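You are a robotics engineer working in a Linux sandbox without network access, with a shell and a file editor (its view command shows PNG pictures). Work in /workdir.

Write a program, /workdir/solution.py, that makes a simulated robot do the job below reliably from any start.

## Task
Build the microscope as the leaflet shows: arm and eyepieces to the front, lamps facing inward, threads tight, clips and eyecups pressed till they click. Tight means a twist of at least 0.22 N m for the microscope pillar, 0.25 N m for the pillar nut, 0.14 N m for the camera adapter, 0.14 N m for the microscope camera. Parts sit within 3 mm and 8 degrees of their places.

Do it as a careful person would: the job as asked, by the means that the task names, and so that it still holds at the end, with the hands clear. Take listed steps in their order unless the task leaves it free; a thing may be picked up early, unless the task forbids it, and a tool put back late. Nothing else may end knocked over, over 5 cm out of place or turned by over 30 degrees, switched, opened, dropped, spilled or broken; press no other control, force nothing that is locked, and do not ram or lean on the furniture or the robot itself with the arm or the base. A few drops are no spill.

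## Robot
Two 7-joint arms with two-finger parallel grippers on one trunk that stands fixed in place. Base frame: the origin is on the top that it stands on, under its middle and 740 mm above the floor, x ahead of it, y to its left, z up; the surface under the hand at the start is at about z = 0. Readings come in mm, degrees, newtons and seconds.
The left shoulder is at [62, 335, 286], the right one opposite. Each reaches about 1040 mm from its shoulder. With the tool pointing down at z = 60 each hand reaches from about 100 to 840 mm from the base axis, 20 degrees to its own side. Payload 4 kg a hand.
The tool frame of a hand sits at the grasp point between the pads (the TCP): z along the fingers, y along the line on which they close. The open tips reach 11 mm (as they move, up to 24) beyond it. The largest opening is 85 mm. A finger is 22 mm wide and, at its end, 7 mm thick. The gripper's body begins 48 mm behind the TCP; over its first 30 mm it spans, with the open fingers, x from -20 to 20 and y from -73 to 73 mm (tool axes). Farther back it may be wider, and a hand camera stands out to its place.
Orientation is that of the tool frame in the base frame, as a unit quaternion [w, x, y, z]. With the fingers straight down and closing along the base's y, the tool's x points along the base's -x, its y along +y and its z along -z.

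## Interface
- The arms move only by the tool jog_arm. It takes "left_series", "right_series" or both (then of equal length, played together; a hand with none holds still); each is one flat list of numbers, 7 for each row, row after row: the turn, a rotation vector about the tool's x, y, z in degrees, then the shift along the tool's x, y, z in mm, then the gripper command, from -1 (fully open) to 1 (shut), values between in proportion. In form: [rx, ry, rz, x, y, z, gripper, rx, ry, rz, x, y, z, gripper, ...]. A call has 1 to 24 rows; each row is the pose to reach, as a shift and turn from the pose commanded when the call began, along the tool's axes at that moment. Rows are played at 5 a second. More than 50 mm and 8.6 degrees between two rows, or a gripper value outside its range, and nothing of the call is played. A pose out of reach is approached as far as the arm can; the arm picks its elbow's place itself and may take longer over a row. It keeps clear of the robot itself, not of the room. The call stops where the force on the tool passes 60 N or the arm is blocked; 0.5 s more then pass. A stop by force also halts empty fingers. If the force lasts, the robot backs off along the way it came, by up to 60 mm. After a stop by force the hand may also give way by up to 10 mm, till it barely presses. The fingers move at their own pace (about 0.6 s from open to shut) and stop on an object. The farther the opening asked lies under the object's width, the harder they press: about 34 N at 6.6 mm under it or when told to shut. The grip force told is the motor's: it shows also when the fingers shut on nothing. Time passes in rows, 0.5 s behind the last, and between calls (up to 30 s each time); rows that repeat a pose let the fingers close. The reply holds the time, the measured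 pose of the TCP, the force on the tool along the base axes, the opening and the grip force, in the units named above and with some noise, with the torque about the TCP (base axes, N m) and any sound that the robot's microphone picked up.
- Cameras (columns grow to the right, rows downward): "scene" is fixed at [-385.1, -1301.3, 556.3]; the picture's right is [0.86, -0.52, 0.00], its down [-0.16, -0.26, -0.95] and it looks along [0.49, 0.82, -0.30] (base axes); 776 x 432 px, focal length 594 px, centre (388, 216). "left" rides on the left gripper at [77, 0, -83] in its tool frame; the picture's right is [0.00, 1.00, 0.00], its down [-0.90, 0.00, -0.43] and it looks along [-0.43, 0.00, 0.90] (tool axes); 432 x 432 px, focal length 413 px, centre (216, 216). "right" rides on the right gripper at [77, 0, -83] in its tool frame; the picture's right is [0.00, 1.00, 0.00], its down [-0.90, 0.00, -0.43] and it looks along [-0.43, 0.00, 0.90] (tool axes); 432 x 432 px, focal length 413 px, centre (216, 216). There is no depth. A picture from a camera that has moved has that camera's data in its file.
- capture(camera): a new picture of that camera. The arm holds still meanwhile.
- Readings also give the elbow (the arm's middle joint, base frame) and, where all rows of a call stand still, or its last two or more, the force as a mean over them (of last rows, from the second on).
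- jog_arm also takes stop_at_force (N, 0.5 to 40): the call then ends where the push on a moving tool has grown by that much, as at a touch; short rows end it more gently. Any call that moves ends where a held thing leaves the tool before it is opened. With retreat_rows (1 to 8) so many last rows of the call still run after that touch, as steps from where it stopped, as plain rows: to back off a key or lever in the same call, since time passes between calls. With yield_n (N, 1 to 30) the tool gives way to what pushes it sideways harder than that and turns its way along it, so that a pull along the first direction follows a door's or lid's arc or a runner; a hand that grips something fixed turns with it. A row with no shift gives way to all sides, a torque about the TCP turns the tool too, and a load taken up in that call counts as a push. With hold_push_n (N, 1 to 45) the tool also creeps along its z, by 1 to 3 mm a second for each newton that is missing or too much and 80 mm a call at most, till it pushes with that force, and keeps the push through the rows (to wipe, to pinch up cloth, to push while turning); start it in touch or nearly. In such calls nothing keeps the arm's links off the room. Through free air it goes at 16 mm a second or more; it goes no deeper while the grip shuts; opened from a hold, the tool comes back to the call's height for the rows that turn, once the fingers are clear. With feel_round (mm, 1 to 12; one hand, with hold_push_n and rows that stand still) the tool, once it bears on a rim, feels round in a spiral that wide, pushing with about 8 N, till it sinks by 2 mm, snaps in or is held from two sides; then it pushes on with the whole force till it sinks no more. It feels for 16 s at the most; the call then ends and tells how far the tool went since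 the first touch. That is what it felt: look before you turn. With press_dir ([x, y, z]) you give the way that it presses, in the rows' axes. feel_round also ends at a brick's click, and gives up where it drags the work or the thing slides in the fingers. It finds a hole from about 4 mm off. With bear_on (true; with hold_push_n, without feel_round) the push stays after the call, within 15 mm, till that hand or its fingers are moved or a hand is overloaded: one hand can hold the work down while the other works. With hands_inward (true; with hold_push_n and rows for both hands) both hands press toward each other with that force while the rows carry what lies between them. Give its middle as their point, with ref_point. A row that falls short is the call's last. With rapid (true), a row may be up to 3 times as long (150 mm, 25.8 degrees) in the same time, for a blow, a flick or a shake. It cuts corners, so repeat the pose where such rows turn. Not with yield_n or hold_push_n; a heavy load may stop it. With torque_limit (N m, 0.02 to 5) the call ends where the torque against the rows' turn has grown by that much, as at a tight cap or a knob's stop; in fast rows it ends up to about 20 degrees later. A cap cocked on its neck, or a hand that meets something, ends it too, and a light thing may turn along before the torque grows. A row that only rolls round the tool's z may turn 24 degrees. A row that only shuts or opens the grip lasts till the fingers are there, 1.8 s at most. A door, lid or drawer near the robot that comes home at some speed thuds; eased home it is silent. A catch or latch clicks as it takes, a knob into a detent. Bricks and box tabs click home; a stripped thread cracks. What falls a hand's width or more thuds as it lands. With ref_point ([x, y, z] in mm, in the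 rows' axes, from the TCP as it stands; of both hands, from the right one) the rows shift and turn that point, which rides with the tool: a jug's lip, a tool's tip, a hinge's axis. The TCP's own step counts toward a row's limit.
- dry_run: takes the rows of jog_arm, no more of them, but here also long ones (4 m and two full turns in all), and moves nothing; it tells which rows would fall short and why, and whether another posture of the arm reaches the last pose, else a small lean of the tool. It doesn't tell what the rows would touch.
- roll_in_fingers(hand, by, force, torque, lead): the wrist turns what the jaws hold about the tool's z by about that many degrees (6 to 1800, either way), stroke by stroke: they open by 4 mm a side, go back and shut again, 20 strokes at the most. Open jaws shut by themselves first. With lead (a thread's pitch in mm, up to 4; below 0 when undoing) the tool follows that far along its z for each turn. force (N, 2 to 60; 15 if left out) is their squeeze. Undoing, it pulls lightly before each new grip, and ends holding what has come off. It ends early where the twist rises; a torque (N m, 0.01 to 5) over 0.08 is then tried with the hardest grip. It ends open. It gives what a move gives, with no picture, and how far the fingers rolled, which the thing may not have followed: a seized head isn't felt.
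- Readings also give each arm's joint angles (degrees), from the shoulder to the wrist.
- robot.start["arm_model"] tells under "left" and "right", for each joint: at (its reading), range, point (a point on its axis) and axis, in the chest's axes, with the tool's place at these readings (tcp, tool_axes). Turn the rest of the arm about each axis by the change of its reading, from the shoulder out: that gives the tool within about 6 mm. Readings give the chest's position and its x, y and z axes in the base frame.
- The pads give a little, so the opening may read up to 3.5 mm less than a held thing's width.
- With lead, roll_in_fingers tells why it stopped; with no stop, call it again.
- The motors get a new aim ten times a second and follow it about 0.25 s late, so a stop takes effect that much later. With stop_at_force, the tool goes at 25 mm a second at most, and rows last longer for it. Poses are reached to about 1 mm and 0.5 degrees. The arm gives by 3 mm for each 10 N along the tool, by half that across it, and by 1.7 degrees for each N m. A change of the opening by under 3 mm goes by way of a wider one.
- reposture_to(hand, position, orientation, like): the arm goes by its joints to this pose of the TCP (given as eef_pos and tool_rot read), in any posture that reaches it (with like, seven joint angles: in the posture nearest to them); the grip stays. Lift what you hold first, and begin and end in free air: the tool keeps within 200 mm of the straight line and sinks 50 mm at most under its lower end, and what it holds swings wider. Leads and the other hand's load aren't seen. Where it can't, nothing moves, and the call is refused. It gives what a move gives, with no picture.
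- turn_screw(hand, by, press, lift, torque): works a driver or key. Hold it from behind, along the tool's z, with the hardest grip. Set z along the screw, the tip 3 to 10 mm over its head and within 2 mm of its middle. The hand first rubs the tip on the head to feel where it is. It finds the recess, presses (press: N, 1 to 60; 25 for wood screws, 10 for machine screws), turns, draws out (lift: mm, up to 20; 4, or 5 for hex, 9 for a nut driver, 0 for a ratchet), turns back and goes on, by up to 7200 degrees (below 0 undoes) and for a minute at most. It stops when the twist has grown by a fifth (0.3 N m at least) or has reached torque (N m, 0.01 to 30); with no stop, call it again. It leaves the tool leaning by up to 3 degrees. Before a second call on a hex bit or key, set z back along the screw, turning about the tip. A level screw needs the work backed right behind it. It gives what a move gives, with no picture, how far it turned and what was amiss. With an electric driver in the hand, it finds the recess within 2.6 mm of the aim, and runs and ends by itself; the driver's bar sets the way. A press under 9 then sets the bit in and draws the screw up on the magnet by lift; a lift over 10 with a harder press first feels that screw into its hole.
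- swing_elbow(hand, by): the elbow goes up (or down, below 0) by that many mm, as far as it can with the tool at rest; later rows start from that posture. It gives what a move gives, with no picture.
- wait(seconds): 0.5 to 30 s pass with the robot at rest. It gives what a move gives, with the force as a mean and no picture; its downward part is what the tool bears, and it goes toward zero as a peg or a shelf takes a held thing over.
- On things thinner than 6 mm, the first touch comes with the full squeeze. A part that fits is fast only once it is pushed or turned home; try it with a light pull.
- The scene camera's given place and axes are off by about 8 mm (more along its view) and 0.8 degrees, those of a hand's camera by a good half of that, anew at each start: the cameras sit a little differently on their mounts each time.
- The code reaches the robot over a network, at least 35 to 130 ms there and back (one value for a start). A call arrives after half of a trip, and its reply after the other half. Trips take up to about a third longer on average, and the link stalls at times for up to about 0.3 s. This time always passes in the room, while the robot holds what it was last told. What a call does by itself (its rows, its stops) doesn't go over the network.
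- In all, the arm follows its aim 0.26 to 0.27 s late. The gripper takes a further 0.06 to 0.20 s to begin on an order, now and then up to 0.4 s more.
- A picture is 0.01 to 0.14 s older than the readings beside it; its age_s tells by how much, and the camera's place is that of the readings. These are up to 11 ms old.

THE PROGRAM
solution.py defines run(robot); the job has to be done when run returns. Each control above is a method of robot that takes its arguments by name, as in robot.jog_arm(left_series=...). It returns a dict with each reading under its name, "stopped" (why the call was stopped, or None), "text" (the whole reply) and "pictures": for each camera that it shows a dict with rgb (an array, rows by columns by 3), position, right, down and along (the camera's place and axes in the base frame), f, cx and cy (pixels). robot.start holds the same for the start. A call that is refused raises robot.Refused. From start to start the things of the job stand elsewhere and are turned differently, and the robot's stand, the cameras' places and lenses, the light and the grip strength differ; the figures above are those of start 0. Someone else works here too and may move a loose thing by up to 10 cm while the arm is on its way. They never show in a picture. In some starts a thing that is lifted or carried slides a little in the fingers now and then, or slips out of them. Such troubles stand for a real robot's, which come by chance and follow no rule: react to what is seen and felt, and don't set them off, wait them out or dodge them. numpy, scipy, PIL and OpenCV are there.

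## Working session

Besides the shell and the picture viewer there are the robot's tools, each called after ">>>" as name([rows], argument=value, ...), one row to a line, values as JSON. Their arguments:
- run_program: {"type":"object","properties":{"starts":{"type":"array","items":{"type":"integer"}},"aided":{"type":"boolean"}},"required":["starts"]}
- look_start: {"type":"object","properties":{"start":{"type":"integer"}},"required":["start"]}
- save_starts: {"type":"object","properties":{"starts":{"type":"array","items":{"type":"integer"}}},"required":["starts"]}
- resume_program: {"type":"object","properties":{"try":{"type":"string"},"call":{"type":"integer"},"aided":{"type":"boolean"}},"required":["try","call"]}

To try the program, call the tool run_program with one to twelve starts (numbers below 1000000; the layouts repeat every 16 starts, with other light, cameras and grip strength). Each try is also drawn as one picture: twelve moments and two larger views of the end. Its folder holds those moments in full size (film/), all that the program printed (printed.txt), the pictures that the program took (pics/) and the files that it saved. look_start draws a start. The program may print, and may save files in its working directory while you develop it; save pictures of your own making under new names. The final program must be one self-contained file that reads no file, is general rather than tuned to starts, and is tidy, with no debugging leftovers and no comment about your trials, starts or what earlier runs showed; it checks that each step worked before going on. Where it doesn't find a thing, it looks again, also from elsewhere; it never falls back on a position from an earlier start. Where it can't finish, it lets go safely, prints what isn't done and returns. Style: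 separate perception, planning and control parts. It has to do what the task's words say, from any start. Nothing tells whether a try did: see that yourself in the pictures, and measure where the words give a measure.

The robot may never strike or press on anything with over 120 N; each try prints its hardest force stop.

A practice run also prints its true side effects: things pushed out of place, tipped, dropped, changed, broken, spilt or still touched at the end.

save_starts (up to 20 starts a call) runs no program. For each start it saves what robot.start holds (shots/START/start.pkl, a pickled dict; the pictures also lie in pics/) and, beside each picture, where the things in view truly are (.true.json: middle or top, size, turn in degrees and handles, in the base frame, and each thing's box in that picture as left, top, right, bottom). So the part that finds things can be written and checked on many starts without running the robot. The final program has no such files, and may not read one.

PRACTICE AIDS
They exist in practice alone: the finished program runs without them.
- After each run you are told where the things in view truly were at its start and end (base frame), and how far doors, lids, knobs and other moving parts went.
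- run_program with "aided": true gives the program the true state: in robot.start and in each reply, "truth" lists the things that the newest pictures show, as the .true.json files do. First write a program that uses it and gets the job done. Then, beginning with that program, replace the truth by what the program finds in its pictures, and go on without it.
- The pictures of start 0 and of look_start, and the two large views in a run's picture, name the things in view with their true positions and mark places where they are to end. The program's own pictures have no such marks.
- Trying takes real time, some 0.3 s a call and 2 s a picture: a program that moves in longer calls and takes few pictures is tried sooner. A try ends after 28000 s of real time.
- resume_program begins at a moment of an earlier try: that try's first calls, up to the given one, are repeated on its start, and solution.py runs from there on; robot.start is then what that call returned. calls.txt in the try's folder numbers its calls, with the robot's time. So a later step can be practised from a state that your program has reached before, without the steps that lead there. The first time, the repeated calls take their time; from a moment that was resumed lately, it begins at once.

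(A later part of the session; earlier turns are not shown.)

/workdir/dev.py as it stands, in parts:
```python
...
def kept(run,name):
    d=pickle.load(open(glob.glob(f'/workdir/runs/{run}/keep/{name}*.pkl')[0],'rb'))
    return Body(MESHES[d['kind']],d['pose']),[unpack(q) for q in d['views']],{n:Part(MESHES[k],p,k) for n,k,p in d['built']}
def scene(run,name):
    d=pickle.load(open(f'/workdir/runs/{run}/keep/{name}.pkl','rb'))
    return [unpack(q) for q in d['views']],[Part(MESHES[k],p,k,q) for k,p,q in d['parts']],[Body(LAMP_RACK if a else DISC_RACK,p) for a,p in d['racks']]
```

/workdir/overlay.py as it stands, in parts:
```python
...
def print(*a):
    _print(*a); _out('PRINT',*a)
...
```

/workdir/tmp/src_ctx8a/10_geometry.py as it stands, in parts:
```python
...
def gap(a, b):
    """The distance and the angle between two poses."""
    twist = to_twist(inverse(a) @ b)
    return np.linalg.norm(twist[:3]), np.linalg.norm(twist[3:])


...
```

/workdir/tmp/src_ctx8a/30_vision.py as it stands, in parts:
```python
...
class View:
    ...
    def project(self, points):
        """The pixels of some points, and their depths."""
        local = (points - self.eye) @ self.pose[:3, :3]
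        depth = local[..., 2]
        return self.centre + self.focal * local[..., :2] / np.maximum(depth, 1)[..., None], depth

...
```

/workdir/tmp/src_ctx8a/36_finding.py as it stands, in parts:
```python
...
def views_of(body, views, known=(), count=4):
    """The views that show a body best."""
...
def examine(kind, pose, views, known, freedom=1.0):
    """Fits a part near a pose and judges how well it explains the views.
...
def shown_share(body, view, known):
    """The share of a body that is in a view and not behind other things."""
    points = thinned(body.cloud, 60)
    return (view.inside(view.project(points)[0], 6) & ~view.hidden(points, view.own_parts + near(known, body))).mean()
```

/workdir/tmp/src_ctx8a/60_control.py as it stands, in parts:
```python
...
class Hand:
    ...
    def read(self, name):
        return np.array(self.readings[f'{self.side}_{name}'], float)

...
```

```bash
cd /workdir; for s in 64 65 66 67 68 70 71 72 73; do echo "== $s"; grep "strength\|twists" runs/035_start$s/log.txt | cut -c1-200; grep TRUTH runs/035_start$s/log.txt | tail -1 | cut -c1-700; grep "SOUND" runs/035_start$s/log.txt | awk '{printf "%s:%s ", $1, $4 $5 $6}'; echo; done
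```

```text
== 64
   8     24 strength [12.3, 17.0]
1698   2615 twists {'pillar': 0.43, 'pillar nut': 0.3, 'camera adapter': 0.23, 'camera': 0.19}
1697   2607 TRUTH base 381,-108,21 y-87 t0 | disc 361,-108,24 y-150 t0 | lamp 359,-53,61 y-87 t2 | lamp 364,-165,61 y93 t2 | sleeve 456,-105,88 y-13 t0 | arm 405,-107,170 y-87 t0 | collar 456,-104,210 y122 t0 | body 362,-108,158 y93 t0 | head 346,-109,237 y-87 t0 | eyepiece 310,-80,268 y-133 t45 | eyepiece 313,-142,268 y-101 t47 | clip 390,-129,31 y-88 t0 | clip 388,-85,31 y-89 t0 | pillar 456,-104,126 y153 t0 | nut 456,-104,230 y111 t0 | adapter 371,-108,275 y-7 t0
209:snap 264:snap 1575:snap 1674:snap 
== 65
   8     23 strength [19.8, 18.8]
1388   2147 twists {'pillar': 0.33, 'pillar nut': 0.36, 'camera adapter': 0.23, 'camera': 0.23}
1387   2139 TRUTH base 288,-266,21 y-90 t0 | disc 268,-266,24 y-92 t0 | lamp 268,-322,61 y90 t2 | lamp 268,-210,61 y-90 t2 | sleeve 364,-267,88 y12 t0 | arm 312,-266,170 y-91 t0 | collar 363,-266,210 y-132 t0 | body 268,-264,158 y-160 t0 | head 253,-264,237 y-89 t0 | lens 277,-264,261 y79 t0 | eyepiece 218,-295,268 y-1 t47 | eyepiece 217,-234,268 y-27 t45 | clip 296,-288,31 y-90 t0 | clip 296,-244,31 y-90 t0 | pillar 363,-266,126 y171 t0 | nut 363,-266,230 y140 t0
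206:snap 275:snap 1319:snap 1365:snap 
== 66
   8     25 strength [26.5, 27.3]
1684   2690 twists {'pillar': 0.33, 'pillar nut': 0.36, 'camera adapter': 0.16, 'camera': 0.23}
1681   2680 TRUTH base 341,-9,21 y-89 t0 | disc 321,-9,24 y-109 t0 | lamp 322,-66,61 y91 t2 | lamp 320,47,61 y-89 t2 | sleeve 415,-7,88 y134 t0 | arm 364,-8,170 y-90 t0 | collar 415,-8,210 y-127 t0 | body 321,-9,158 y-55 t0 | head 305,-10,237 y-86 t0 | eyepiece 268,18,268 y-116 t46 | eyepiece 273,-43,268 y-111 t45 | clip 349,-31,31 y-90 t0 | pillar 416,-8,126 y-24 t0 | nut 415,-8,230 y-90 t0 | adapter 330,-8,275 y-107 t0 | camera 330,-8,314 y3 t0
213:snap 280:snap 310:pop 333:snap 1572:snap 1630:snap 
== 67
   8     23 strength [31.9, 34.2]
1683   2539 twists {'pillar': 0.43, 'pillar nut': 0.36, 'camera adapter': 0.23, 'camera': 0.23}
1682   2532 TRUTH base 338,-516,21 y-90 t0 | disc 318,-515,24 y142 t0 | lamp 318,-572,61 y90 t2 | lamp 319,-460,61 y-90 t2 | sleeve 413,-516,88 y-102 t0 | arm 362,-517,170 y-89 t0 | collar 413,-516,210 y-69 t0 | body 318,-518,158 y138 t0 | head 303,-518,237 y-90 t0 | eyepiece 268,-550,268 y-104 t47 | eyepiece 268,-488,268 y-54 t45 | clip 346,-494,31 y-89 t0 | clip 346,-538,31 y-89 t0 | pillar 413,-516,126 y68 t0 | nut 413,-516,230 y68 t0 | adapter 328,-518,275 y-157 t0
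227:snap 290:snap 1513:snap 1656:snap 
== 68
   8     22 strength [27.7, 28.7]
1514   2263 twists {'pillar': 0.33, 'pillar nut': 0.36, 'camera adapter': 0.23, 'camera': 0.23}
1510   2255 TRUTH base 324,-407,21 y-93 t0 | disc 304,-407,24 y-100 t0 | lamp 307,-350,61 y-93 t2 | lamp 302,-463,61 y87 t2 | sleeve 400,-411,88 y62 t0 | arm 349,-408,170 y-93 t0 | collar 400,-411,210 y-154 t0 | body 305,-406,158 y149 t0 | head 290,-405,237 y-94 t0 | eyepiece 257,-371,268 y-111 t45 | eyepiece 253,-434,268 y-125 t46 | clip 334,-386,31 y-93 t0 | clip 331,-430,31 y-94 t0 | pillar 399,-411,126 y145 t0 | nut 399,-411,230 y134 t0 | adapter 314,-406,275 y17 t0
214:snap 276:snap 1405:snap 1487:snap 
== 70
   8     25 strength [25.2, 27.3]
1673   2588 twists {'pillar': 0.33, 'pillar nut': 0.36, 'camera adapter': 0.19, 'camera': 0.23}
1670   2580 TRUTH base 363,-16,21 y-91 t0 | disc 344,-16,24 y-102 t0 | lamp 344,41,61 y-91 t2 | lamp 342,-72,61 y89 t2 | sleeve 438,-17,88 y-153 t0 | arm 387,-18,170 y-89 t0 | collar 438,-17,210 y-99 t0 | body 343,-18,158 y-168 t0 | head 328,-15,237 y-100 t0 | eyepiece 299,21,268 y-161 t45 | eyepiece 288,-40,268 y-101 t47 | clip 371,-38,31 y-91 t0 | clip 372,6,31 y-92 t0 | pillar 438,-17,126 y61 t0 | nut 438,-17,230 y-175 t0 | adapter 352,-20,275 y76 t0
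226:snap 278:snap 1433:snap 1554:snap 
== 71
   8     24 strength [15.8, 15.4]
1676   2614 twists {'pillar': 0.33, 'pillar nut': 0.36, 'camera adapter': 0.23, 'camera': 0.23}
1675   2606 TRUTH base 288,-416,21 y-90 t0 | disc 268,-416,24 y-18 t0 | lamp 268,-360,61 y-90 t2 | lamp 268,-472,61 y90 t2 | sleeve 363,-416,88 y-54 t0 | arm 312,-416,170 y-90 t0 | collar 363,-416,210 y-97 t0 | body 268,-415,158 y48 t0 | head 252,-415,237 y-91 t0 | eyepiece 218,-383,268 y-74 t46 | eyepiece 216,-445,268 y20 t47 | clip 296,-394,31 y-91 t0 | clip 296,-438,31 y-90 t0 | pillar 363,-416,126 y-77 t0 | nut 363,-416,230 y173 t0 | adapter 277,-416,275 y-6 t0
222:snap 239:pop 241:snap 341:snap 1582:snap 1654:snap 
== 72
   8     21 strength [17.3, 17.4]
1821   2880 twists {'pillar': 0.33, 'pillar nut': 0.3, 'camera adapter': 0.16, 'camera': 0.19}
1820   2875 TRUTH base 279,-565,21 y-96 t0 | disc 259,-562,24 y-175 t0 | lamp 265,-507,61 y-96 t2 | lamp 253,-618,61 y84 t2 | sleeve 353,-573,88 y-82 t0 | arm 302,-567,170 y-96 t0 | collar 353,-573,210 y164 t0 | body 259,-563,158 y153 t0 | head 244,-561,237 y-95 t0 | eyepiece 212,-528,268 y-130 t46 | eyepiece 206,-589,268 y-94 t46 | clip 284,-587,31 y-97 t0 | clip 289,-544,31 y-96 t0 | pillar 353,-573,126 y-125 t0 | nut 353,-573,230 y66 t0 | adapter 268,-564,275 y178 t0
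217:snap 342:snap 1724:snap 1797:snap 
== 73
   8     24 strength [34.9, 35.0]
3041   3747 twists {'pillar': 0.33, 'pillar nut': 0.36, 'camera adapter': 0.23, 'camera': 0.23}
3009   3693 TRUTH base 151,-173,21 y91 t0 | disc 170,-173,24 y-115 t0 | lamp 170,-116,61 y-89 t2 | lamp 172,-229,61 y91 t2 | sleeve 76,-175,88 y64 t0 | arm 127,-171,170 y93 t0 | collar 76,-175,210 y-73 t0 | body 171,-169,158 y58 t0 | head 187,-171,237 y84 t0 | eyepiece 225,-144,268 y-16 t46 | eyepiece 218,-205,268 y-63 t45 | clip 143,-195,31 y92 t0 | nut 76,-174,230 y154 t0 | adapter 162,-168,275 y103 t0 | camera 162,-168,314 y171 t0 | eyecup 238,-208,288 y171 t45
208:snap 283:snap 295:pop 296:snap 2781:snap 2891:snap 
```

View /workdir/runs/035_start65/film.png

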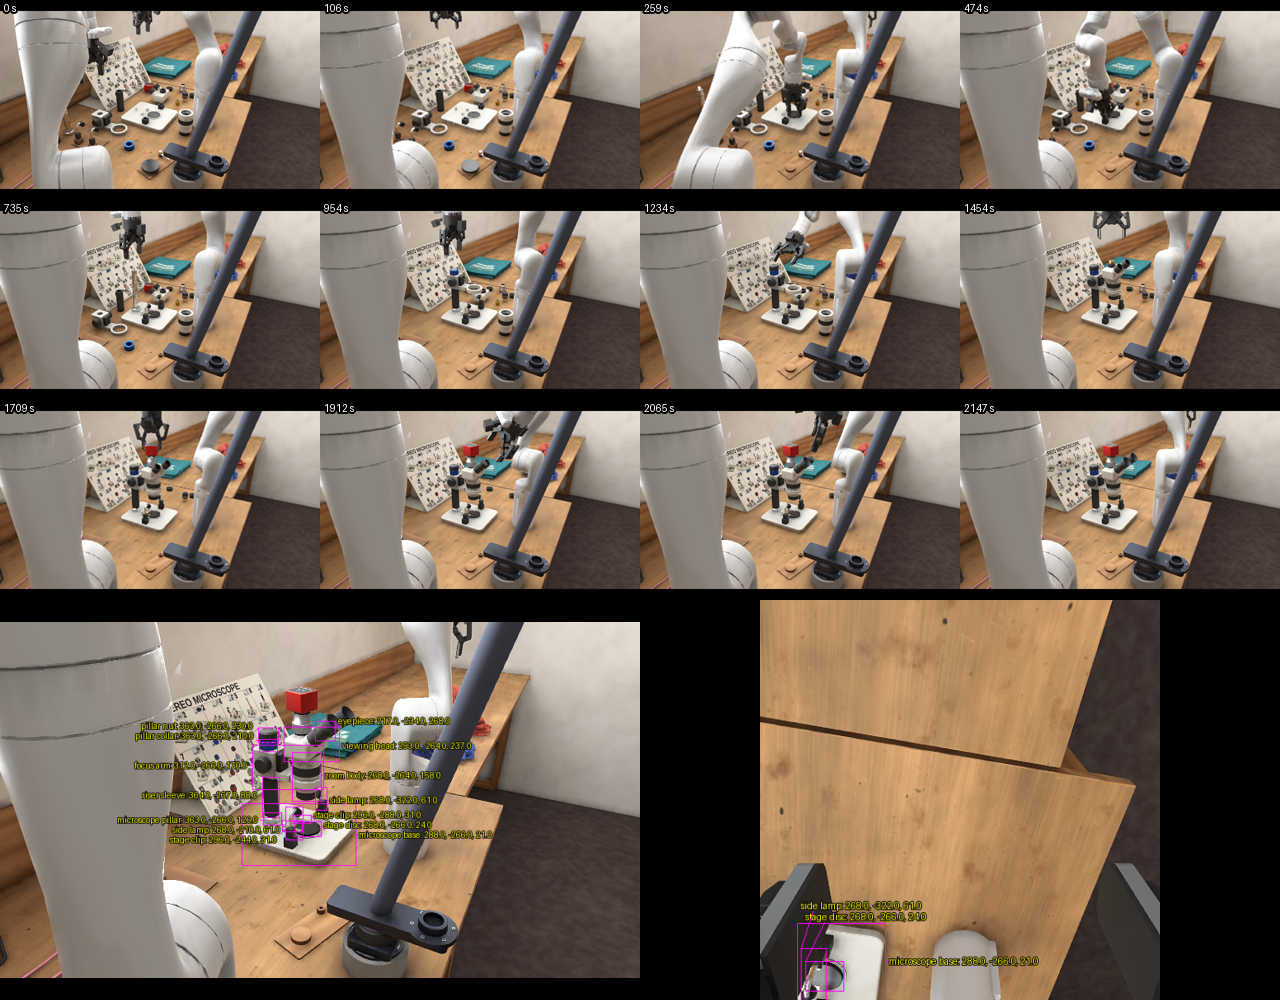

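```bash
cd /workdir; for s in 66 70 68; do echo "== $s"; grep -n "===== make sure that the arm points" -A40 runs/035_start$s/log.txt | grep -v "TRUTH" | cut -c1-330 | head -30; done
```

```text
== 66
547:1647   2611 ===== make sure that the arm points to the front real 2887 cpu 346
549-1648   2611 locate focus arm [ 0.57  0.31  0.   -0.    0.   -2.38] 0.66 520 k1648_132
550-1648   2611 skew focus arm -2.46
551-1649   2611 not reached left True 90 210 left hand would fall short: row 7, 8, 9 (row 7: the arm would meet the robot's body; short by 17.0 mm and 16.0 degrees; another posture of the arm reaches the last pose)
552-1651   2633 plan zoom right grip 1 tilt 90 az 150 len 22.00 cost 3.78
553-1656   2652 locate zoom body [ 0.32 -0.01  0.    0.    0.    0.  ] 0.48 1208 k1656_133
554-1666   2665 grip 58.40 34.5 [-0.16  0.14  0.28] [-0.2  -0.62 -0.12  0.47 -0.05  0.43]
555-1667   2666   force [-0.11  0.43  0.12] at [321.01  -5.67 107.4    0.37  -0.22  -1.77]
556-1669   2669   force [-1.34  3.13  3.13] at [321.01  -8.68 107.5    0.45  -0.24   1.18]
557-1670   2670   swivel -2.46 -2.95 -0.18 None
558-1672   2672   force [-0.92  0.36  3.07] at [320.97  -8.56 107.5    0.45  -0.24   0.67]
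559-1672   2672   swivel -2.46 -2.44 0.15 None
560-1680   2680 locate focus arm [-0.44  0.38  0.    0.   -0.   -0.7 ] 0.49 968 k1680_134
561-1680   2680 skew focus arm -0.73
562-1680   2680 ===== make sure that the head points to the front real 2955 cpu 372
564-1681   2680 locate viewing head [-1.34 -4.81  0.    0.    0.    3.1 ] 0.39 638 k1681_135
565-1681   2680 skew viewing head 2.13
566-1682   2680 not reached right True 0 270 right hand would fall short: row 3, 4, 5 (row 3: the arm would meet the robot's body; short by 134.0 mm and 0.0 degrees; another posture of the arm reaches the last pose)
567-1684   2690 short right 792.17 159.79 [ 98.4  56.8   1.8  79.5  52.6 113.4  17.5] ht hand out of reach, approached as far as the arm can: row 4 (row 4: the arm would meet the other arm; short by 24.0 mm and 9.0 degrees)
568-right joints allow a turn about the tool's z of: [30.0, -30.0]
569-chest position: [-0.1, -0.1, 285.8]
570-chest axes: [[1.0, 0.0, 0.0], [0.0, 1.0, 0.0], [0.0, 0.0, 1.0]]
571-1684   2690 PRINT Trying to make sure that the head points to the front: there is no clear way for the arm.
572-1684   2690 locate viewing head [-0.06 -0.51  0.   -0.    0.    0.11] 0.45 763 k1684_136
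573-1684   2690 skew viewing head 2.24
574-1684   2690 PRINT Trying to make sure that the head points to the front: there is no clear way for the arm.
575-1684   2690 locate viewing head [-0.   -0.01  0.   -0.    0.   -0.01] 0.46 763 k1684_137
576-1684   2690 skew viewing head 2.23
577-1684   2690 PRINT Trying to make sure that the head points to the front: there is no clear way for the arm.
578-1684   2690 locate viewing head [ 0.  0.  0. -0.  0. -0.] 0.46 763 k1684_138
== 70
539:1574   2432 ===== make sure that the arm points to the front real 2608 cpu 265
541-1575   2432 locate focus arm [-0.37 -0.2  -0.    0.   -0.   -0.07] 0.50 266 k1575_128
542-1584   2453 locate focus arm [-0.18 -0.27  0.   -0.    0.   -0.03] 0.63 1465 k1584_129
543-1584   2453 skew focus arm 2.32
544-1585   2453 plan zoom right grip 1 tilt 90 az 150 len 22.00 cost 3.33
545-1589   2474 locate zoom body [2.05 0.39 0.   0.   0.   0.  ] 0.52 1258 k1589_130
546-1602   2490 grip 58.60 33.1 [ 0.15  0.2  -0.04] [ 0.1   0.02  0.02  0.33 -0.02  0.26]
547-1603   2491   force [0.   0.02 0.1 ] at [343.65 -19.28 107.4    0.22  -0.13   1.08]
548-1605   2494   force [-2.86 -7.09 -0.03] at [343.54 -18.25 107.58   0.24  -0.05  -1.26]
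549-1606   2494   swivel 2.32 2.52 0.22 None
550-1614   2503 locate focus arm [ 0.93  0.37 -0.    0.   -0.    2.53] 0.53 889 k1614_131
551-1614   2503 skew focus arm 2.34
552-1615   2503 plan zoom right grip 1 tilt 90 az 150 len 22.00 cost 3.67
553-1618   2514 locate zoom body [-0.68 -0.09  0.    0.    0.   -0.  ] 0.52 1265 k1618_132
554-1629   2528 grip 58.50 33.9 [-0.05 -0.11 -0.01] [-0.2  -0.53 -0.54  0.01 -0.22 -0.2 ]
555-1630   2529   force [ 0.09 -0.13 -0.19] at [343.42 -20.   107.41  -0.25   0.12   1.49]
556-1632   2532   force [-1.76 -7.57 -0.02] at [343.06 -18.89 107.6   -0.17   0.09  -1.26]
557-1633   2532   swivel 2.34 2.67 0.46 None
558-1641   2541 locate focus arm [ 0.   -0.    0.    0.   -0.    2.61] 0.53 889 k1641_133
559-1641   2541 skew focus arm 2.28
560-1642   2541 plan zoom right grip 1 tilt 90 az 150 len 22.00 cost 3.56
561-1645   2552 locate zoom body [-0.63  0.16  0.    0.    0.    0.  ] 0.51 1258 k1645_134
562-1657   2567 grip 58.50 34.0 [0.04 0.02 0.36] [ 0.3   0.21 -0.11 -0.05  0.37  0.16]
563-1658   2568   force [-0.1   0.05 -0.15] at [343.33 -18.71 107.4    0.14  -0.08   1.26]
564-1660   2570   force [-2.92 -8.72  0.04] at [343.05 -18.15 107.3    0.05  -0.05  -1.33]
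565-1661   2571   swivel 2.28 2.42 0.48 None
566-1669   2580 locate focus arm [-0.1  -0.09 -0.   -0.   -0.    2.23] 0.52 872 k1669_135
567-1669   2580 skew focus arm 2.09
568-1669   2580 ===== make sure that the head points to the front real 2749 cpu 304
570-1670   2580 locate viewing head [-2.81 -1.19  0.   -0.    0.   -7.16] 0.53 717 k1670_136
== 68
526:1501   2243 ===== make sure that the arm points to the front real 2828 cpu 249
528-1502   2243 locate focus arm [ 0.34  0.32  0.   -0.   -0.   -0.5 ] 0.61 349 k1502_129
529-1509   2255 locate focus arm [-0.03  0.01  0.   -0.    0.   -0.41] 0.70 1386 k1509_130
530-1509   2255 skew focus arm -0.48
531-1509   2255 ===== make sure that the head points to the front real 2839 cpu 251
533-1510   2255 locate viewing head [-0.07 -0.62 -0.    0.   -0.    0.7 ] 0.72 584 k1510_131
534-1510   2255 skew viewing head -1.06
535-1512   2261 short right 196.18 52.40 [-175.3  -23.3  -91.4   85.7  -25.8   92.7   54.6] h: 84.7
536-right_finger_force: 0.0
537-right_joint angles: [-175.3, -23.3, -91.4, 85.7, -25.8, 92.7, 54.6]
538-right_elbow: [229.1, -303.4, 671.7]
539-right hand out of reach, approached as far as the arm can: row 1
540-chest position: [-0.1, -0.1, 285.8]
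541-chest axes: [[1.0, 0.0, 0.0], [0.0, 1.0, 0.0], [0.0, 0.0, 1.0]]
542-1514   2263 short right 194.57 51.93 [-175.9  -23.5  -91.5   85.6  -25.9   92.8   54.5] h: 84.7
543-right_finger_force: 0.1
544-right_joint angles: [-175.9, -23.5, -91.5, 85.6, -25.9, 92.8, 54.5]
545-right_elbow: [231.1, -305.0, 666.8]
546-right hand out of reach, approached as far as the arm can: row 1
547-chest position: [-0.1, -0.1, 285.8]
548-chest axes: [[1.0, 0.0, 0.0], [0.0, 1.0, 0.0], [0.0, 0.0, 1.0]]
549-1514   2263 PRINT Clearing away: the right arm fell short of its goal.
550-1514   2263 twists {'pillar': 0.33, 'pillar nut': 0.36, 'camera adapter': 0.23, 'camera': 0.23}
551-1514   2263 PRINT The microscope is built.
```

```bash
cd /workdir; grep -n "===== make sure that the pillar" -A70 runs/035_start69/log.txt | grep -v "TRUTH" | cut -c1-260 | head -64
```

```text
194: 697   1018 ===== make sure that the pillar is tight real 1296 cpu 226
196- 698   1018 ===== fit the riser sleeve real 1297 cpu 226
198- 701   1018 plan sleeve right grip 0 tilt 45 az 255 len 31.11 cost 2.67
199- 705   1032 seen sleeve [ 0.5   1.28  0.    0.    0.   -0.  ] 0.65 k0705_46
200- 705   1032 PRINT Trying to fit the riser sleeve: a part has been moved.
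201- 716   1054 parts; missing [] racks 2 cpu 246 head 392,-553,0 L0 q0.66 | arm 447,-198,0 L0 q0.63 | zoom 133,-501,0 L0 q0.62 | sleeve 300,-540,0 L0 q0.65 | nut 159,-357,0 L0 q0.64 | eyepiece 187,-623,0 L0 q0.62 | adapter 323,-707,0 L0 q0.60 | eyepiece 226,-
202- 718   1054 plan sleeve right grip 0 tilt 45 az 255 len 31.11 cost 2.67
203- 722   1080 seen sleeve [ 0.07  0.1   0.    0.    0.   -0.  ] 0.65 k0722_47
204- 722   1080 PRINT Trying to fit the riser sleeve: a part has been moved.
205- 734   1102 parts; missing [] racks 2 cpu 264 head 392,-553,0 L0 q0.66 | arm 447,-198,0 L0 q0.63 | zoom 133,-501,0 L0 q0.62 | sleeve 300,-540,0 L0 q0.65 | nut 159,-357,0 L0 q0.64 | eyepiece 187,-623,0 L0 q0.62 | adapter 323,-707,0 L0 q0.60 | eyepiece 226,-
206- 736   1102 plan sleeve right grip 0 tilt 45 az 255 len 31.11 cost 2.67
207- 741   1126 seen sleeve [-0.03  0.16  0.    0.    0.   -0.  ] 0.67 k0741_48
208- 741   1126 PRINT Trying to fit the riser sleeve: a part has been moved.
209- 752   1146 parts; missing [] racks 2 cpu 279 head 392,-553,0 L0 q0.66 | arm 447,-198,0 L0 q0.63 | zoom 133,-501,0 L0 q0.62 | sleeve 300,-539,0 L0 q0.67 | nut 159,-357,0 L0 q0.64 | eyepiece 187,-623,0 L0 q0.62 | adapter 323,-707,0 L0 q0.60 | eyepiece 226,-
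210- 754   1146 plan sleeve right grip 0 tilt 45 az 255 len 31.11 cost 2.67
211- 759   1171 seen sleeve [ 0.11  0.02  0.    0.    0.   -0.  ] 0.68 k0759_49
212- 759   1171 PRINT Trying to fit the riser sleeve: a part has been moved.
213- 771   1193 parts; missing [] racks 2 cpu 301 head 392,-553,0 L0 q0.66 | arm 447,-198,0 L0 q0.63 | zoom 133,-501,0 L0 q0.62 | sleeve 300,-539,0 L0 q0.68 | nut 159,-357,0 L0 q0.64 | eyepiece 187,-623,0 L0 q0.62 | adapter 323,-707,0 L0 q0.60 | eyepiece 226,-
214- 773   1193 plan sleeve right grip 0 tilt 45 az 255 len 31.11 cost 2.67
215- 778   1221 seen sleeve [-0.12 -0.18  0.    0.    0.   -0.  ] 0.66 k0778_50
216- 778   1221 PRINT Trying to fit the riser sleeve: a part has been moved.
217- 789   1243 parts; missing [] racks 2 cpu 323 head 392,-553,0 L0 q0.66 | arm 447,-198,0 L0 q0.63 | zoom 133,-501,0 L0 q0.62 | sleeve 300,-540,0 L0 q0.66 | nut 159,-357,0 L0 q0.64 | eyepiece 187,-623,0 L0 q0.62 | adapter 323,-707,0 L0 q0.60 | eyepiece 226,-
218- 791   1243 plan sleeve right grip 0 tilt 45 az 255 len 31.11 cost 2.67
219- 796   1272 seen sleeve [0.02 0.34 0.   0.   0.   0.  ] 0.67 k0796_51
220- 796   1272 PRINT Trying to fit the riser sleeve: a part has been moved.
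221- 807   1293 parts; missing [] racks 2 cpu 345 head 392,-553,0 L0 q0.66 | arm 447,-198,0 L0 q0.63 | zoom 133,-501,0 L0 q0.62 | sleeve 300,-539,0 L0 q0.67 | nut 159,-357,0 L0 q0.64 | eyepiece 187,-623,0 L0 q0.62 | adapter 323,-707,0 L0 q0.60 | eyepiece 226,-
222- 809   1293 plan sleeve right grip 0 tilt 45 az 255 len 31.11 cost 2.67
223- 813   1320 seen sleeve [ 0.03 -0.3   0.    0.    0.    0.  ] 0.67 k0813_52
224- 813   1320 PRINT Trying to fit the riser sleeve: a part has been moved.
225- 825   1343 parts; missing [] racks 2 cpu 368 head 392,-553,0 L0 q0.66 | arm 447,-198,0 L0 q0.63 | zoom 133,-501,0 L0 q0.62 | sleeve 300,-540,0 L0 q0.67 | nut 159,-357,0 L0 q0.64 | eyepiece 187,-623,0 L0 q0.62 | adapter 323,-707,0 L0 q0.60 | eyepiece 226,-
226- 827   1343 plan sleeve right grip 0 tilt 45 az 255 len 31.11 cost 2.67
227- 832   1372 seen sleeve [ 0.27  0.16  0.    0.    0.   -0.  ] 0.68 k0832_53
228- 832   1372 PRINT Trying to fit the riser sleeve: a part has been moved.
229- 832   1372 PRINT Giving up: dev: too many troubles.
230- 832   1372 twists {'pillar': 0.33}
231- 832   1372 PRINT Not done: fit the riser sleeve, fit the focus arm, fit the collar, fit the pillar nut, turn the arm to the front, fit the zoom body, fit the viewing head, straighten the viewing head, fit the relay lens, fit the camera adapter, fit the ca
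```

```bash
cd /workdir; sed -n 20,60p dev.py; sed -n 225,381p src/36_finding.py
```

```text
    r=RUNS[n]; V,s=load_survey(r); f=f'/workdir/tmp/cal_{r}.pkl'
    if not os.path.exists(f): calibrate(V,{'left':np.eye(4),'right':np.eye(4)}); pickle.dump([v.pose for v in V],open(f,'wb'))
    for v,p in zip(V,pickle.load(open(f,'rb'))): v.pose=p
    return V,s
def fixtures(s): return [Body(PEDESTAL,shift(*Linkage(s,k).shoulder[:2])) for k in('left','right')]+[Body(MAST,np.eye(4))]
def ortho(v,c,r=70,z=0,size=260):
    g=np.linspace(r,-r,size); X,Y=np.meshgrid(g,g,indexing='ij')
    px=v.project(np.stack([X+c[0],Y+c[1],0*X+z],-1))[0].astype(np.float32)
    return (255*(cv2.remap(v.rgb[...,::-1].copy(),px[...,0],px[...,1],cv2.INTER_CUBIC)/255)**.8).astype(np.uint8)
def unpack(q):
    T=q['told']; v=View(dict(rgb=cv2.imdecode(q['jpg'],1),position=T[:3,3],right=T[:3,0],down=T[:3,1],along=T[:3,2],f=q['f'],cx=216,cy=216),q['side']); v.pose=q['pose']
    v.own_parts=[Body(MESHES[k] if k else Mesh([block(*b,DARK) for b in finger_boxes(w)]),p) for k,p,w in q['own']]
    return v
def kept(run,name):
    d=pickle.load(open(glob.glob(f'/workdir/runs/{run}/keep/{name}*.pkl')[0],'rb'))
    return Body(MESHES[d['kind']],d['pose']),[unpack(q) for q in d['views']],{n:Part(MESHES[k],p,k) for n,k,p in d['built']}
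def scene(run,name):
    d=pickle.load(open(f'/workdir/runs/{run}/keep/{name}.pkl','rb'))
    return [unpack(q) for q in d['views']],[Part(MESHES[k],p,k,q) for k,p,q in d['parts']],[Body(LAMP_RACK if a else DISC_RACK,p) for a,p in d['racks']]
        part.quality = np.sqrt(fit.support * edged * free * colour_match(part, views, known))
        part.quality *= 1 - min(3 * sunk_share(part, others), 0.6)
        if part.quality < 0.2 or (moved[0] < 3 and moved[1] < turning + 1):
            break
    part.pose = shift(z=max(-part.cloud[:, 2].min(), 0)) @ part.pose
    return part


def polished(part, views, known):
    """The part fitted on, free to lean on other things, for as long as that explains the views better."""
    best = part
    for _ in range(4):
        part = examine(part.kind, part.pose @ turn('x', 0.6 * part.plumb), views, known, freedom=2.5)
        if part.quality > best.quality + (0.08 if best.plumb else 0.01):
            best = part
        elif part.quality < best.quality + 0.01:
            break
    return best


def grounded(part, others):
    """The pose of a part that seems to float, let down on to what is under it."""
    points, below = part.cloud, np.vstack([[[0, 0, -1]], *(other.cloud for other in others)])
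    columns = cKDTree(below[:, :2]).query_ball_point(points[:, :2], 2.5)
    gaps = [z - below[column, 2][below[column, 2] < z + 3].max(initial=0) for z, column in zip(points[:, 2], columns)]
    return shift(z=-np.clip(min(gaps), 0, 5)) @ part.pose


def sunk_share(part, others):
    """The share of a part that would be in the desk or in other things."""
    points = thinned(part.cloud, 300)
    sunk = points[:, 2] < -2.5
    for other in near(others, part, part.mesh.radius):
        sunk |= other.mesh.depths(apply(inverse(other.pose), points)) > 2.5
    return sunk.mean()


def overlap(part, other):
    """Whether two parts claim much of the same room."""
    small, large = sorted((part.cloud, other.cloud), key=len)
    return (cKDTree(large).query(small, distance_upper_bound=3)[0] < 3).mean() > 0.4


def find_racks(parts, views):
    """The racks, found from the parts that stand in them."""
    lamps, discs, clips = ([part.pose for part in parts if part.kind == kind and part.lean < 8 and part.pose[2, 3] > least]
                           for kind, least in (('lamp', 1.5), ('disc', 8), ('clip', 5)))
    guesses = [[Body(LAMP_RACK, level_pose(lamp) @ shift(y=-y)) for lamp in lamps for y in SOCKETS],
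               [Body(DISC_RACK, shift(*disc[:2, 3]) @ turn('z', heading(clip[:2, 3] - disc[:2, 3]) - heading(post)))
                for disc in discs for clip in clips for post in POSTS
                if abs(np.linalg.norm(clip[:2, 3] - disc[:2, 3]) - np.hypot(*post)) < 5]]
    racks = []
    for bodies in filter(None, guesses):
        fits = [fit_pose(body, views_of(body, views), [1, 1, 0, 0, 0, 1.5], near(parts, body), body.pose) for body in bodies]
        racks.append(Body(bodies[0].mesh, max(fits, key=lambda fit: fit.support).pose))
    return racks


class Desk:
    """What is known of the desk: the parts, loose or built, the things that stay, and the clutter."""

    LOW, HIGH = np.array([-60, -1050]), np.array([760, 500])
    SURE, LIKELY, POSSIBLE = 0.58, 0.48, 0.36       # how well a part must explain the views

    def __init__(self, shoulders):
        self.fixtures = [Body(MAST, np.eye(4)), *(Body(PEDESTAL, shift(*shoulder[:2])) for shoulder in shoulders)]
        self.racks, self.parts, self.built = [], [], {}
        self.held = None
        self.lost, self.mistakes, self.base_in_doubt = [], [], False
        self.clutter, self.covered = np.zeros((0, 3)), np.zeros((0, 2))

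    def things(self, without=()):
        return [body for body in self.fixtures + self.racks + self.parts if body not in (*without, self.held)]

    def loose(self):
        return [part for part in self.parts if part not in self.built.values() and part is not self.held]

    def missing(self):
        wanted = Counter(['base', *(step.kind for step in STEPS)])
        return wanted - Counter(part.kind for part in self.parts)

    def take_stock(self, views):
        """Finds the parts, their racks and the clutter in views of the whole desk."""
        for least, tries in ((self.SURE, 8), (self.LIKELY, 30)):
            self.search(views, self.LOW, self.HIGH, least, tries)
        self.racks += [rack for rack in find_racks(self.loose(), views) if all(rack.mesh is not old.mesh for old in self.racks)]
        for part in self.loose():
            places = self.rack_places(part.kind)
            if places and min(gap(part.pose, place)[0] for place in places) > 6:
                self.parts.remove(part)
        self.search(views, self.LOW, self.HIGH, self.POSSIBLE, 50, fallen=True)
        clutter, self.covered = Volume(views, self.LOW, self.HIGH, self.things()).clutter(self.things())
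        self.clutter = clutter[clutter[:, 0] > 110]

    def search_near(self, views, place, reach, hints=()):
        """Looks for the missing parts round a place, also where they were believed to be."""
        low, high = np.maximum(place[:2] - reach, self.LOW), np.minimum(place[:2] + reach, self.HIGH)
        if not hints:
            self.search(views, low, high, self.SURE + 0.05, 6)
        self.search(views, low, high, self.LIKELY if len(views) < 2 else self.POSSIBLE, 30, fallen=True, hints=hints)

    def search(self, views, low, high, least, tries, fallen=False, hints=()):
        """Adds the missing parts that show between two corners of the desk."""
        missing, known = self.missing(), self.things()
        if not missing:
            return
        volume, pool = Volume(views, low, high, known), []
        for kind, count in missing.items():
            found, good = [], []
            for pose in [hint.pose for hint in hints if hint.kind == kind] + self.rack_places(kind) \
                    + self.guesses(volume, kind, fallen)[:tries]:
                found.append(examine(kind, pose, views, known))
                if found[-1].quality > 0.62 and not any(overlap(found[-1], part) for part in good):
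                    good.append(found[-1])
                if len(good) == count and not fallen:
                    break
            found.sort(key=lambda part: -part.quality)
            pool += [polished(part, views, known) if fallen and rank < 4 * count and part.quality > 0.15 else part
                     for rank, part in enumerate(found)]
        for part in sorted(pool, key=lambda part: -part.quality * part.mesh.radius ** 0.1 * (1 if part.lean < 135 else 0.8)):
            rivals = self.loose() + [other for other in [*self.built.values(), *self.mistakes] if other.kind == part.kind]
            if (part.quality > least + 0.12 * (part.kind == 'clip') and self.missing()[part.kind]
                    and not any(overlap(part, other) for other in near(rivals, part, 100))):
                self.parts.append(part)
                if part.kind == 'base':
                    self.built['base'] = part
                elif hints and not part.plumb:
                    part.pose = grounded(part, near(known, part, part.mesh.radius))

    def racks_of(self, kind):
        return [rack for rack in self.racks if rack.mesh is {'lamp': LAMP_RACK, 'clip': DISC_RACK}.get(kind)]

    def rack_places(self, kind):
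        """The poses that a part may have in its rack."""
        places = [shift(y=y) for y in SOCKETS] if kind == 'lamp' else \
            [shift(*post) @ turn('z', yaw) for post in POSTS for yaw in range(0, 360, 20)]
        return [rack.pose @ place @ usual_pose(kind) for rack in self.racks_of(kind) for place in places]

    def guesses(self, volume, kind, fallen):
        """Poses at which a part may be, the likeliest first."""
        base, racks = [self.built['base']] if 'base' in self.built else [], self.racks_of(kind)
        on_base = volume.footprints(base)
        free = ~volume.footprints([part for part in self.things() if isinstance(part, Part) and part not in base
                                   and part.cloud[:, 2].min() < 60 and part.kind != 'disc'] + self.fixtures[1:])
        options = [] if racks else [(usual_pose(kind), free & ~on_base, 1)]
        if fallen:
            regions = (0, ~on_base, 1), (20, on_base, 1), (0, volume.footprints(racks, 45) & ~on_base, 3)
            options += [(shift(z=z) @ pose, free & cells, weight) for pose in resting_poses(kind)
                        for z, cells, weight in regions if cells.any()]
        found = []
        for rest, allowed, weight in options:
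            for score, pose in volume.candidates(kind, rest, allowed, 15 if fallen else 30):
                centre = apply(pose, MESHES[kind].mass_centre)
                raised = any(over(rack, centre) for rack in self.racks) and not np.allclose(rest, usual_pose(kind))
                found.append((score * weight, shift(z=3 if raised else 0) @ pose))
        return [pose for _, pose in sorted(found, key=lambda entry: -entry[0])]
```

```bash
cd /workdir; grep -n "parts; missing" runs/035_start69/log.txt | sed -n '1,3p' | cut -c1-900; grep -n "def shown_share" -A14 src/*.py; grep -n "def views_of" -A14 src/*.py; grep -n "def examine" -A24 src/*.py; grep -B3 -A5 "a part has been moved" runs/035_start7[13]/log.txt | cut -c1-600
```

```text
4:  91    139 parts; missing [] racks 2 cpu 163 clip 188,-121,6 L0 q0.79 | head 392,-553,0 L0 q0.66 | arm 447,-198,0 L0 q0.63 | zoom 133,-501,0 L0 q0.62 | disc 212,-55,12 L0 q0.63 | sleeve 300,-541,0 L0 q0.59 | nut 159,-357,0 L0 q0.64 | eyepiece 187,-623,0 L0 q0.62 | lamp 373,-29,4 L3 q0.58 | adapter 323,-707,0 L0 q0.60 | eyepiece 226,-552,0 L0 q0.60 | pillar 587,-50,0 L0 q0.56 | camera 45,-605,0 L0 q0.55 | relay 266,-489,0 L0 q0.59 | eyecup 409,-639,0 L0 q0.56 | lamp 442,-31,4 L3 q0.51 | collar 565,-176,0 L0 q0.49 | clip 160,-133,3 L12 q0.80 | eyecup 295,-619,0 L0 q0.48
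47: 245    382 parts; missing [] racks 2 cpu 206 clip 159,-132,3 L15 q0.76
201: 716   1054 parts; missing [] racks 2 cpu 246 head 392,-553,0 L0 q0.66 | arm 447,-198,0 L0 q0.63 | zoom 133,-501,0 L0 q0.62 | sleeve 300,-540,0 L0 q0.65 | nut 159,-357,0 L0 q0.64 | eyepiece 187,-623,0 L0 q0.62 | adapter 323,-707,0 L0 q0.60 | eyepiece 226,-552,0 L0 q0.60 | camera 45,-605,0 L0 q0.55 | relay 266,-489,0 L0 q0.59 | eyecup 409,-639,0 L0 q0.56 | eyecup 295,-619,0 L0 q0.48 | collar 566,-176,0 L0 q0.54
src/36_finding.py:436:def shown_share(body, view, known):
src/36_finding.py-437-    """The share of a body that is in a view and not behind other things."""
src/36_finding.py-438-    points = thinned(body.cloud, 60)
src/36_finding.py-439-    return (view.inside(view.project(points)[0], 6) & ~view.hidden(points, view.own_parts + near(known, body))).mean()
src/36_finding.py:197:def views_of(body, views, known=(), count=4):
src/36_finding.py-198-    """The views that show a body best."""
src/36_finding.py-199-    top = np.r_[body.middle[:2], body.cloud[:, 2].max()]
src/36_finding.py-200-
src/36_finding.py-201-    def shows(view):
src/36_finding.py-202-        pixel, depth = view.project(body.middle)
src/36_finding.py-203-        return depth > 60 and view.inside(pixel, 8) and not view.hidden(top[None], view.own_parts + near(known, body))[0]
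src/36_finding.py-204-
src/36_finding.py-205-    def distance(view):
src/36_finding.py-206-        pixel, depth = view.project(body.middle)
src/36_finding.py-207-        return depth * (1 + (np.abs(pixel - view.centre).max() / view.centre[0]) ** 4)
src/36_finding.py-208-
src/36_finding.py-209-    return sorted(filter(shows, views), key=distance)[:count]
src/36_finding.py-210-
src/36_finding.py-211-
src/36_finding.py:212:def examine(kind, pose, views, known, freedom=1.0):
src/36_finding.py-213-    """Fits a part near a pose and judges how well it explains the views.
src/36_finding.py-214-    The freedom tells how far its height and its lean may still be off."""
src/36_finding.py-215-    part = Part(MESHES[kind], pose, kind)
src/36_finding.py-216-    views, others = views_of(part, views, known), near(known, part)
src/36_finding.py-217-    turning = 250 / part.mesh.radius if SYMMETRY[kind] or 5 < part.lean < 175 else 0
src/36_finding.py-218-    freedom *= not part.plumb
src/36_finding.py-219-    if kind == 'lamp' and part.lean < 10:
src/36_finding.py-220-        others.append(Body(SOCKET, level_pose(pose)))
src/36_finding.py-221-    for _ in range(2 if views else 0):
src/36_finding.py-222-        fit = fit_pose(part, views, [2.5, 2.5, 1.5 * freedom, 2.5 * freedom, 2.5 * freedom, turning], others)
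src/36_finding.py-223-        moved, part.pose = gap(part.pose, fit.pose), fit.pose
src/36_finding.py-224-        edged, free = contour_match(part, views, known)
src/36_finding.py-225-        part.quality = np.sqrt(fit.support * edged * free * colour_match(part, views, known))
src/36_finding.py-226-        part.quality *= 1 - min(3 * sunk_share(part, others), 0.6)
src/36_finding.py-227-        if part.quality < 0.2 or (moved[0] < 3 and moved[1] < turning + 1):
src/36_finding.py-228-            break
src/36_finding.py-229-    part.pose = shift(z=max(-part.cloud[:, 2].min(), 0)) @ part.pose
src/36_finding.py-230-    return part
src/36_finding.py-231-
src/36_finding.py-232-
src/36_finding.py-233-def polished(part, views, known):
src/36_finding.py-234-    """The part fitted on, free to lean on other things, for as long as that explains the views better."""
src/36_finding.py-235-    best = part
src/36_finding.py-236-    for _ in range(4):
runs/035_start71/log.txt- 649   1025 TRUTH base 288,-416,21 y-90 t0 | disc 268,-416,24 y-18 t0 | lamp 268,-360,61 y-90 t2 | lamp 268,-472,61 y90 t2 | sleeve 433,-472,52 y-81 t0 | head 300,-575,40 y-85 t0 | eyepiece 183,-542,26 y-114 t0 | clip 296,-394,31 y-91 t0 | clip 296,-438,31 y-90 t0 | pillar 363,-416,126 y-74 t0
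runs/035_start71/log.txt- 653   1038 plan sleeve right grip 0 tilt 45 az 255 len 31.11 cost 3.29
runs/035_start71/log.txt- 657   1044 seen sleeve [ 0.71  1.41  0.    0.    0.   -0.  ] 0.69 k0657_43
runs/035_start71/log.txt: 657   1044 PRINT Trying to fit the riser sleeve: a part has been moved.
runs/035_start71/log.txt- 668   1063 parts; missing [] racks 2 cpu 227 head 314,-575,0 L0 q0.68 | eyepiece 185,-652,0 L0 q0.72 | zoom 375,-774,0 L0 q0.63 | arm 404,-251,0 L0 q0.61 | camera 192,-752,0 L0 q0.65 | sleeve 431,-471,0 L0 q0.69 | eyepiece 181,-543,0 L0 q0.66 | adapter 33,-480,0 L0 q0.63 | eyecup 394,-575,0 L0 q0.61 | relay 420,-686,0 L0 q0.62 | eyecup 260,-698,0 L0 q0.56 | nut 520,-169,0 L0 q0.70 | collar 545,-88,0 L0 q0.53
runs/035_start71/log.txt- 669   1063 not reached right True 55 255 right hand would fall short: row 3, 4, 5, 6, 7, 8 (row 3: joint 6 at its end (1 is at the shoulder); short by 107.0 mm and 17.0 degrees; another posture of the arm reaches the last pose)
runs/035_start71/log.txt- 671   1063 plan sleeve right grip 0 tilt 45 az 225 len 31.11 cost 2.93
runs/035_start71/log.txt- 675   1095 seen sleeve [ 0.17 -0.01 -0.    0.   -0.   -0.  ] 0.54 k0675_44
runs/035_start71/log.txt- 685   1108 grip 33.40 20.0 [ 0.11 -0.35  0.62] [-0.09 -0.16  0.18  0.43 -0.03  0.18]
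--
runs/035_start73/log.txt-2183   2485 TRUTH base 151,-173,21 y91 t0 | disc 170,-173,24 y-115 t0 | lamp 170,-116,61 y-89 t2 | lamp 172,-229,61 y91 t2 | sleeve 76,-175,88 y64 t0 | arm 127,-171,170 y94 t0 | collar 76,-175,210 y-73 t0 | clip 143,-195,31 y92 t0 | nut 76,-175,230 y154 t0
runs/035_start73/log.txt-2185   2485 plan zoom right grip 0 tilt 15 az 300 len 21.16 cost 1.91
runs/035_start73/log.txt-2189   2496 seen zoom [0. 0. 0. 0. 0. 0.] 0.73 k2189_74
runs/035_start73/log.txt:2189   2496 PRINT Trying to fit the zoom body: a part has been moved.
runs/035_start73/log.txt-2199   2510 parts; missing [] racks 2 cpu 283 head 369,-376,0 L0 q0.80 | adapter 337,-541,0 L0 q0.71 | eyepiece 251,-399,0 L0 q0.69 | camera 439,-544,0 L0 q0.67 | eyepiece 184,-417,0 L0 q0.68 | eyecup 275,-496,0 L0 q0.67 | relay 454,-323,0 L0 q0.68 | eyecup 497,-472,0 L0 q0.57 | zoom 213,-538,0 L0 q0.66
runs/035_start73/log.txt-2201   2510 plan zoom right grip 0 tilt 0 az 270 len 23.00 cost 1.69
runs/035_start73/log.txt-2204   2520 seen zoom [ 0.25  0.16  0.    0.    0.   -0.  ] 0.63 k2204_75
runs/035_start73/log.txt-2217   2535 grip 58.50 43.4 [-0.07 -0.03  0.35] [ 0.45  0.25  0.44  0.   -0.32  0.32]
runs/035_start73/log.txt-2219   2536 in hand [-0.34  0.5  -0.91  0.14  0.2   0.01] 0.65 k2219_76
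```

```bash
cd /workdir; cat > tmp/v1.py <<'EOF'
exec(open('/workdir/dev.py').read())
ims=[]
for run,k,s in (('035_start69','k0722','s0716'),('035_start71','k0657','s0668')):
    b,V,built=kept(run,k); _,parts,racks=scene(run,s); v=V[0]
    im=v.rgb[...,::-1].copy()
    for p in parts:
        if p.kind=='base' or any(gap(p.pose,q.pose)[0]<3 for q in built.values()): continue
        known=[q for q in parts if q is not p]+racks
        if views_of(p,[v],known):
            sh=shown_share(p,v,known); e=examine(p.kind,p.pose,[v],known,.4); px,d=v.project(p.middle)
            print(run,p.kind,'share %.2f q %.2f depth %d'%(sh,e.quality,d),px.round())
            cv2.circle(im,tuple(int(x) for x in px),3,(0,255,0) if e.quality>.2 else (0,0,255),-1)
    ims.append(cv2.resize(im,None,fx=1.5,fy=1.5))
cv2.imwrite('/workdir/tmp/a.png',np.hstack(ims))
EOF
OMP_NUM_THREADS=1 python3 tmp/v1.py
```

```text
035_start69 head share 0.70 q 0.53 depth 224 [ 52. 142.]
035_start69 arm share 0.80 q 0.55 depth 538 [209. 262.]
035_start69 sleeve share 1.00 q 0.65 depth 196 [214. 136.]
035_start69 eyepiece share 0.90 q 0.58 depth 176 [375.  46.]
035_start69 relay share 1.00 q 0.60 depth 248 [290. 114.]
035_start69 collar share 1.00 q 0.05 depth 605 [102. 258.]
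035_start71 sleeve share 1.00 q 0.69 depth 203 [218. 145.]
035_start71 nut share 1.00 q 0.16 depth 514 [211. 241.]
035_start71 collar share 0.88 q 0.27 depth 594 [210. 257.]
```

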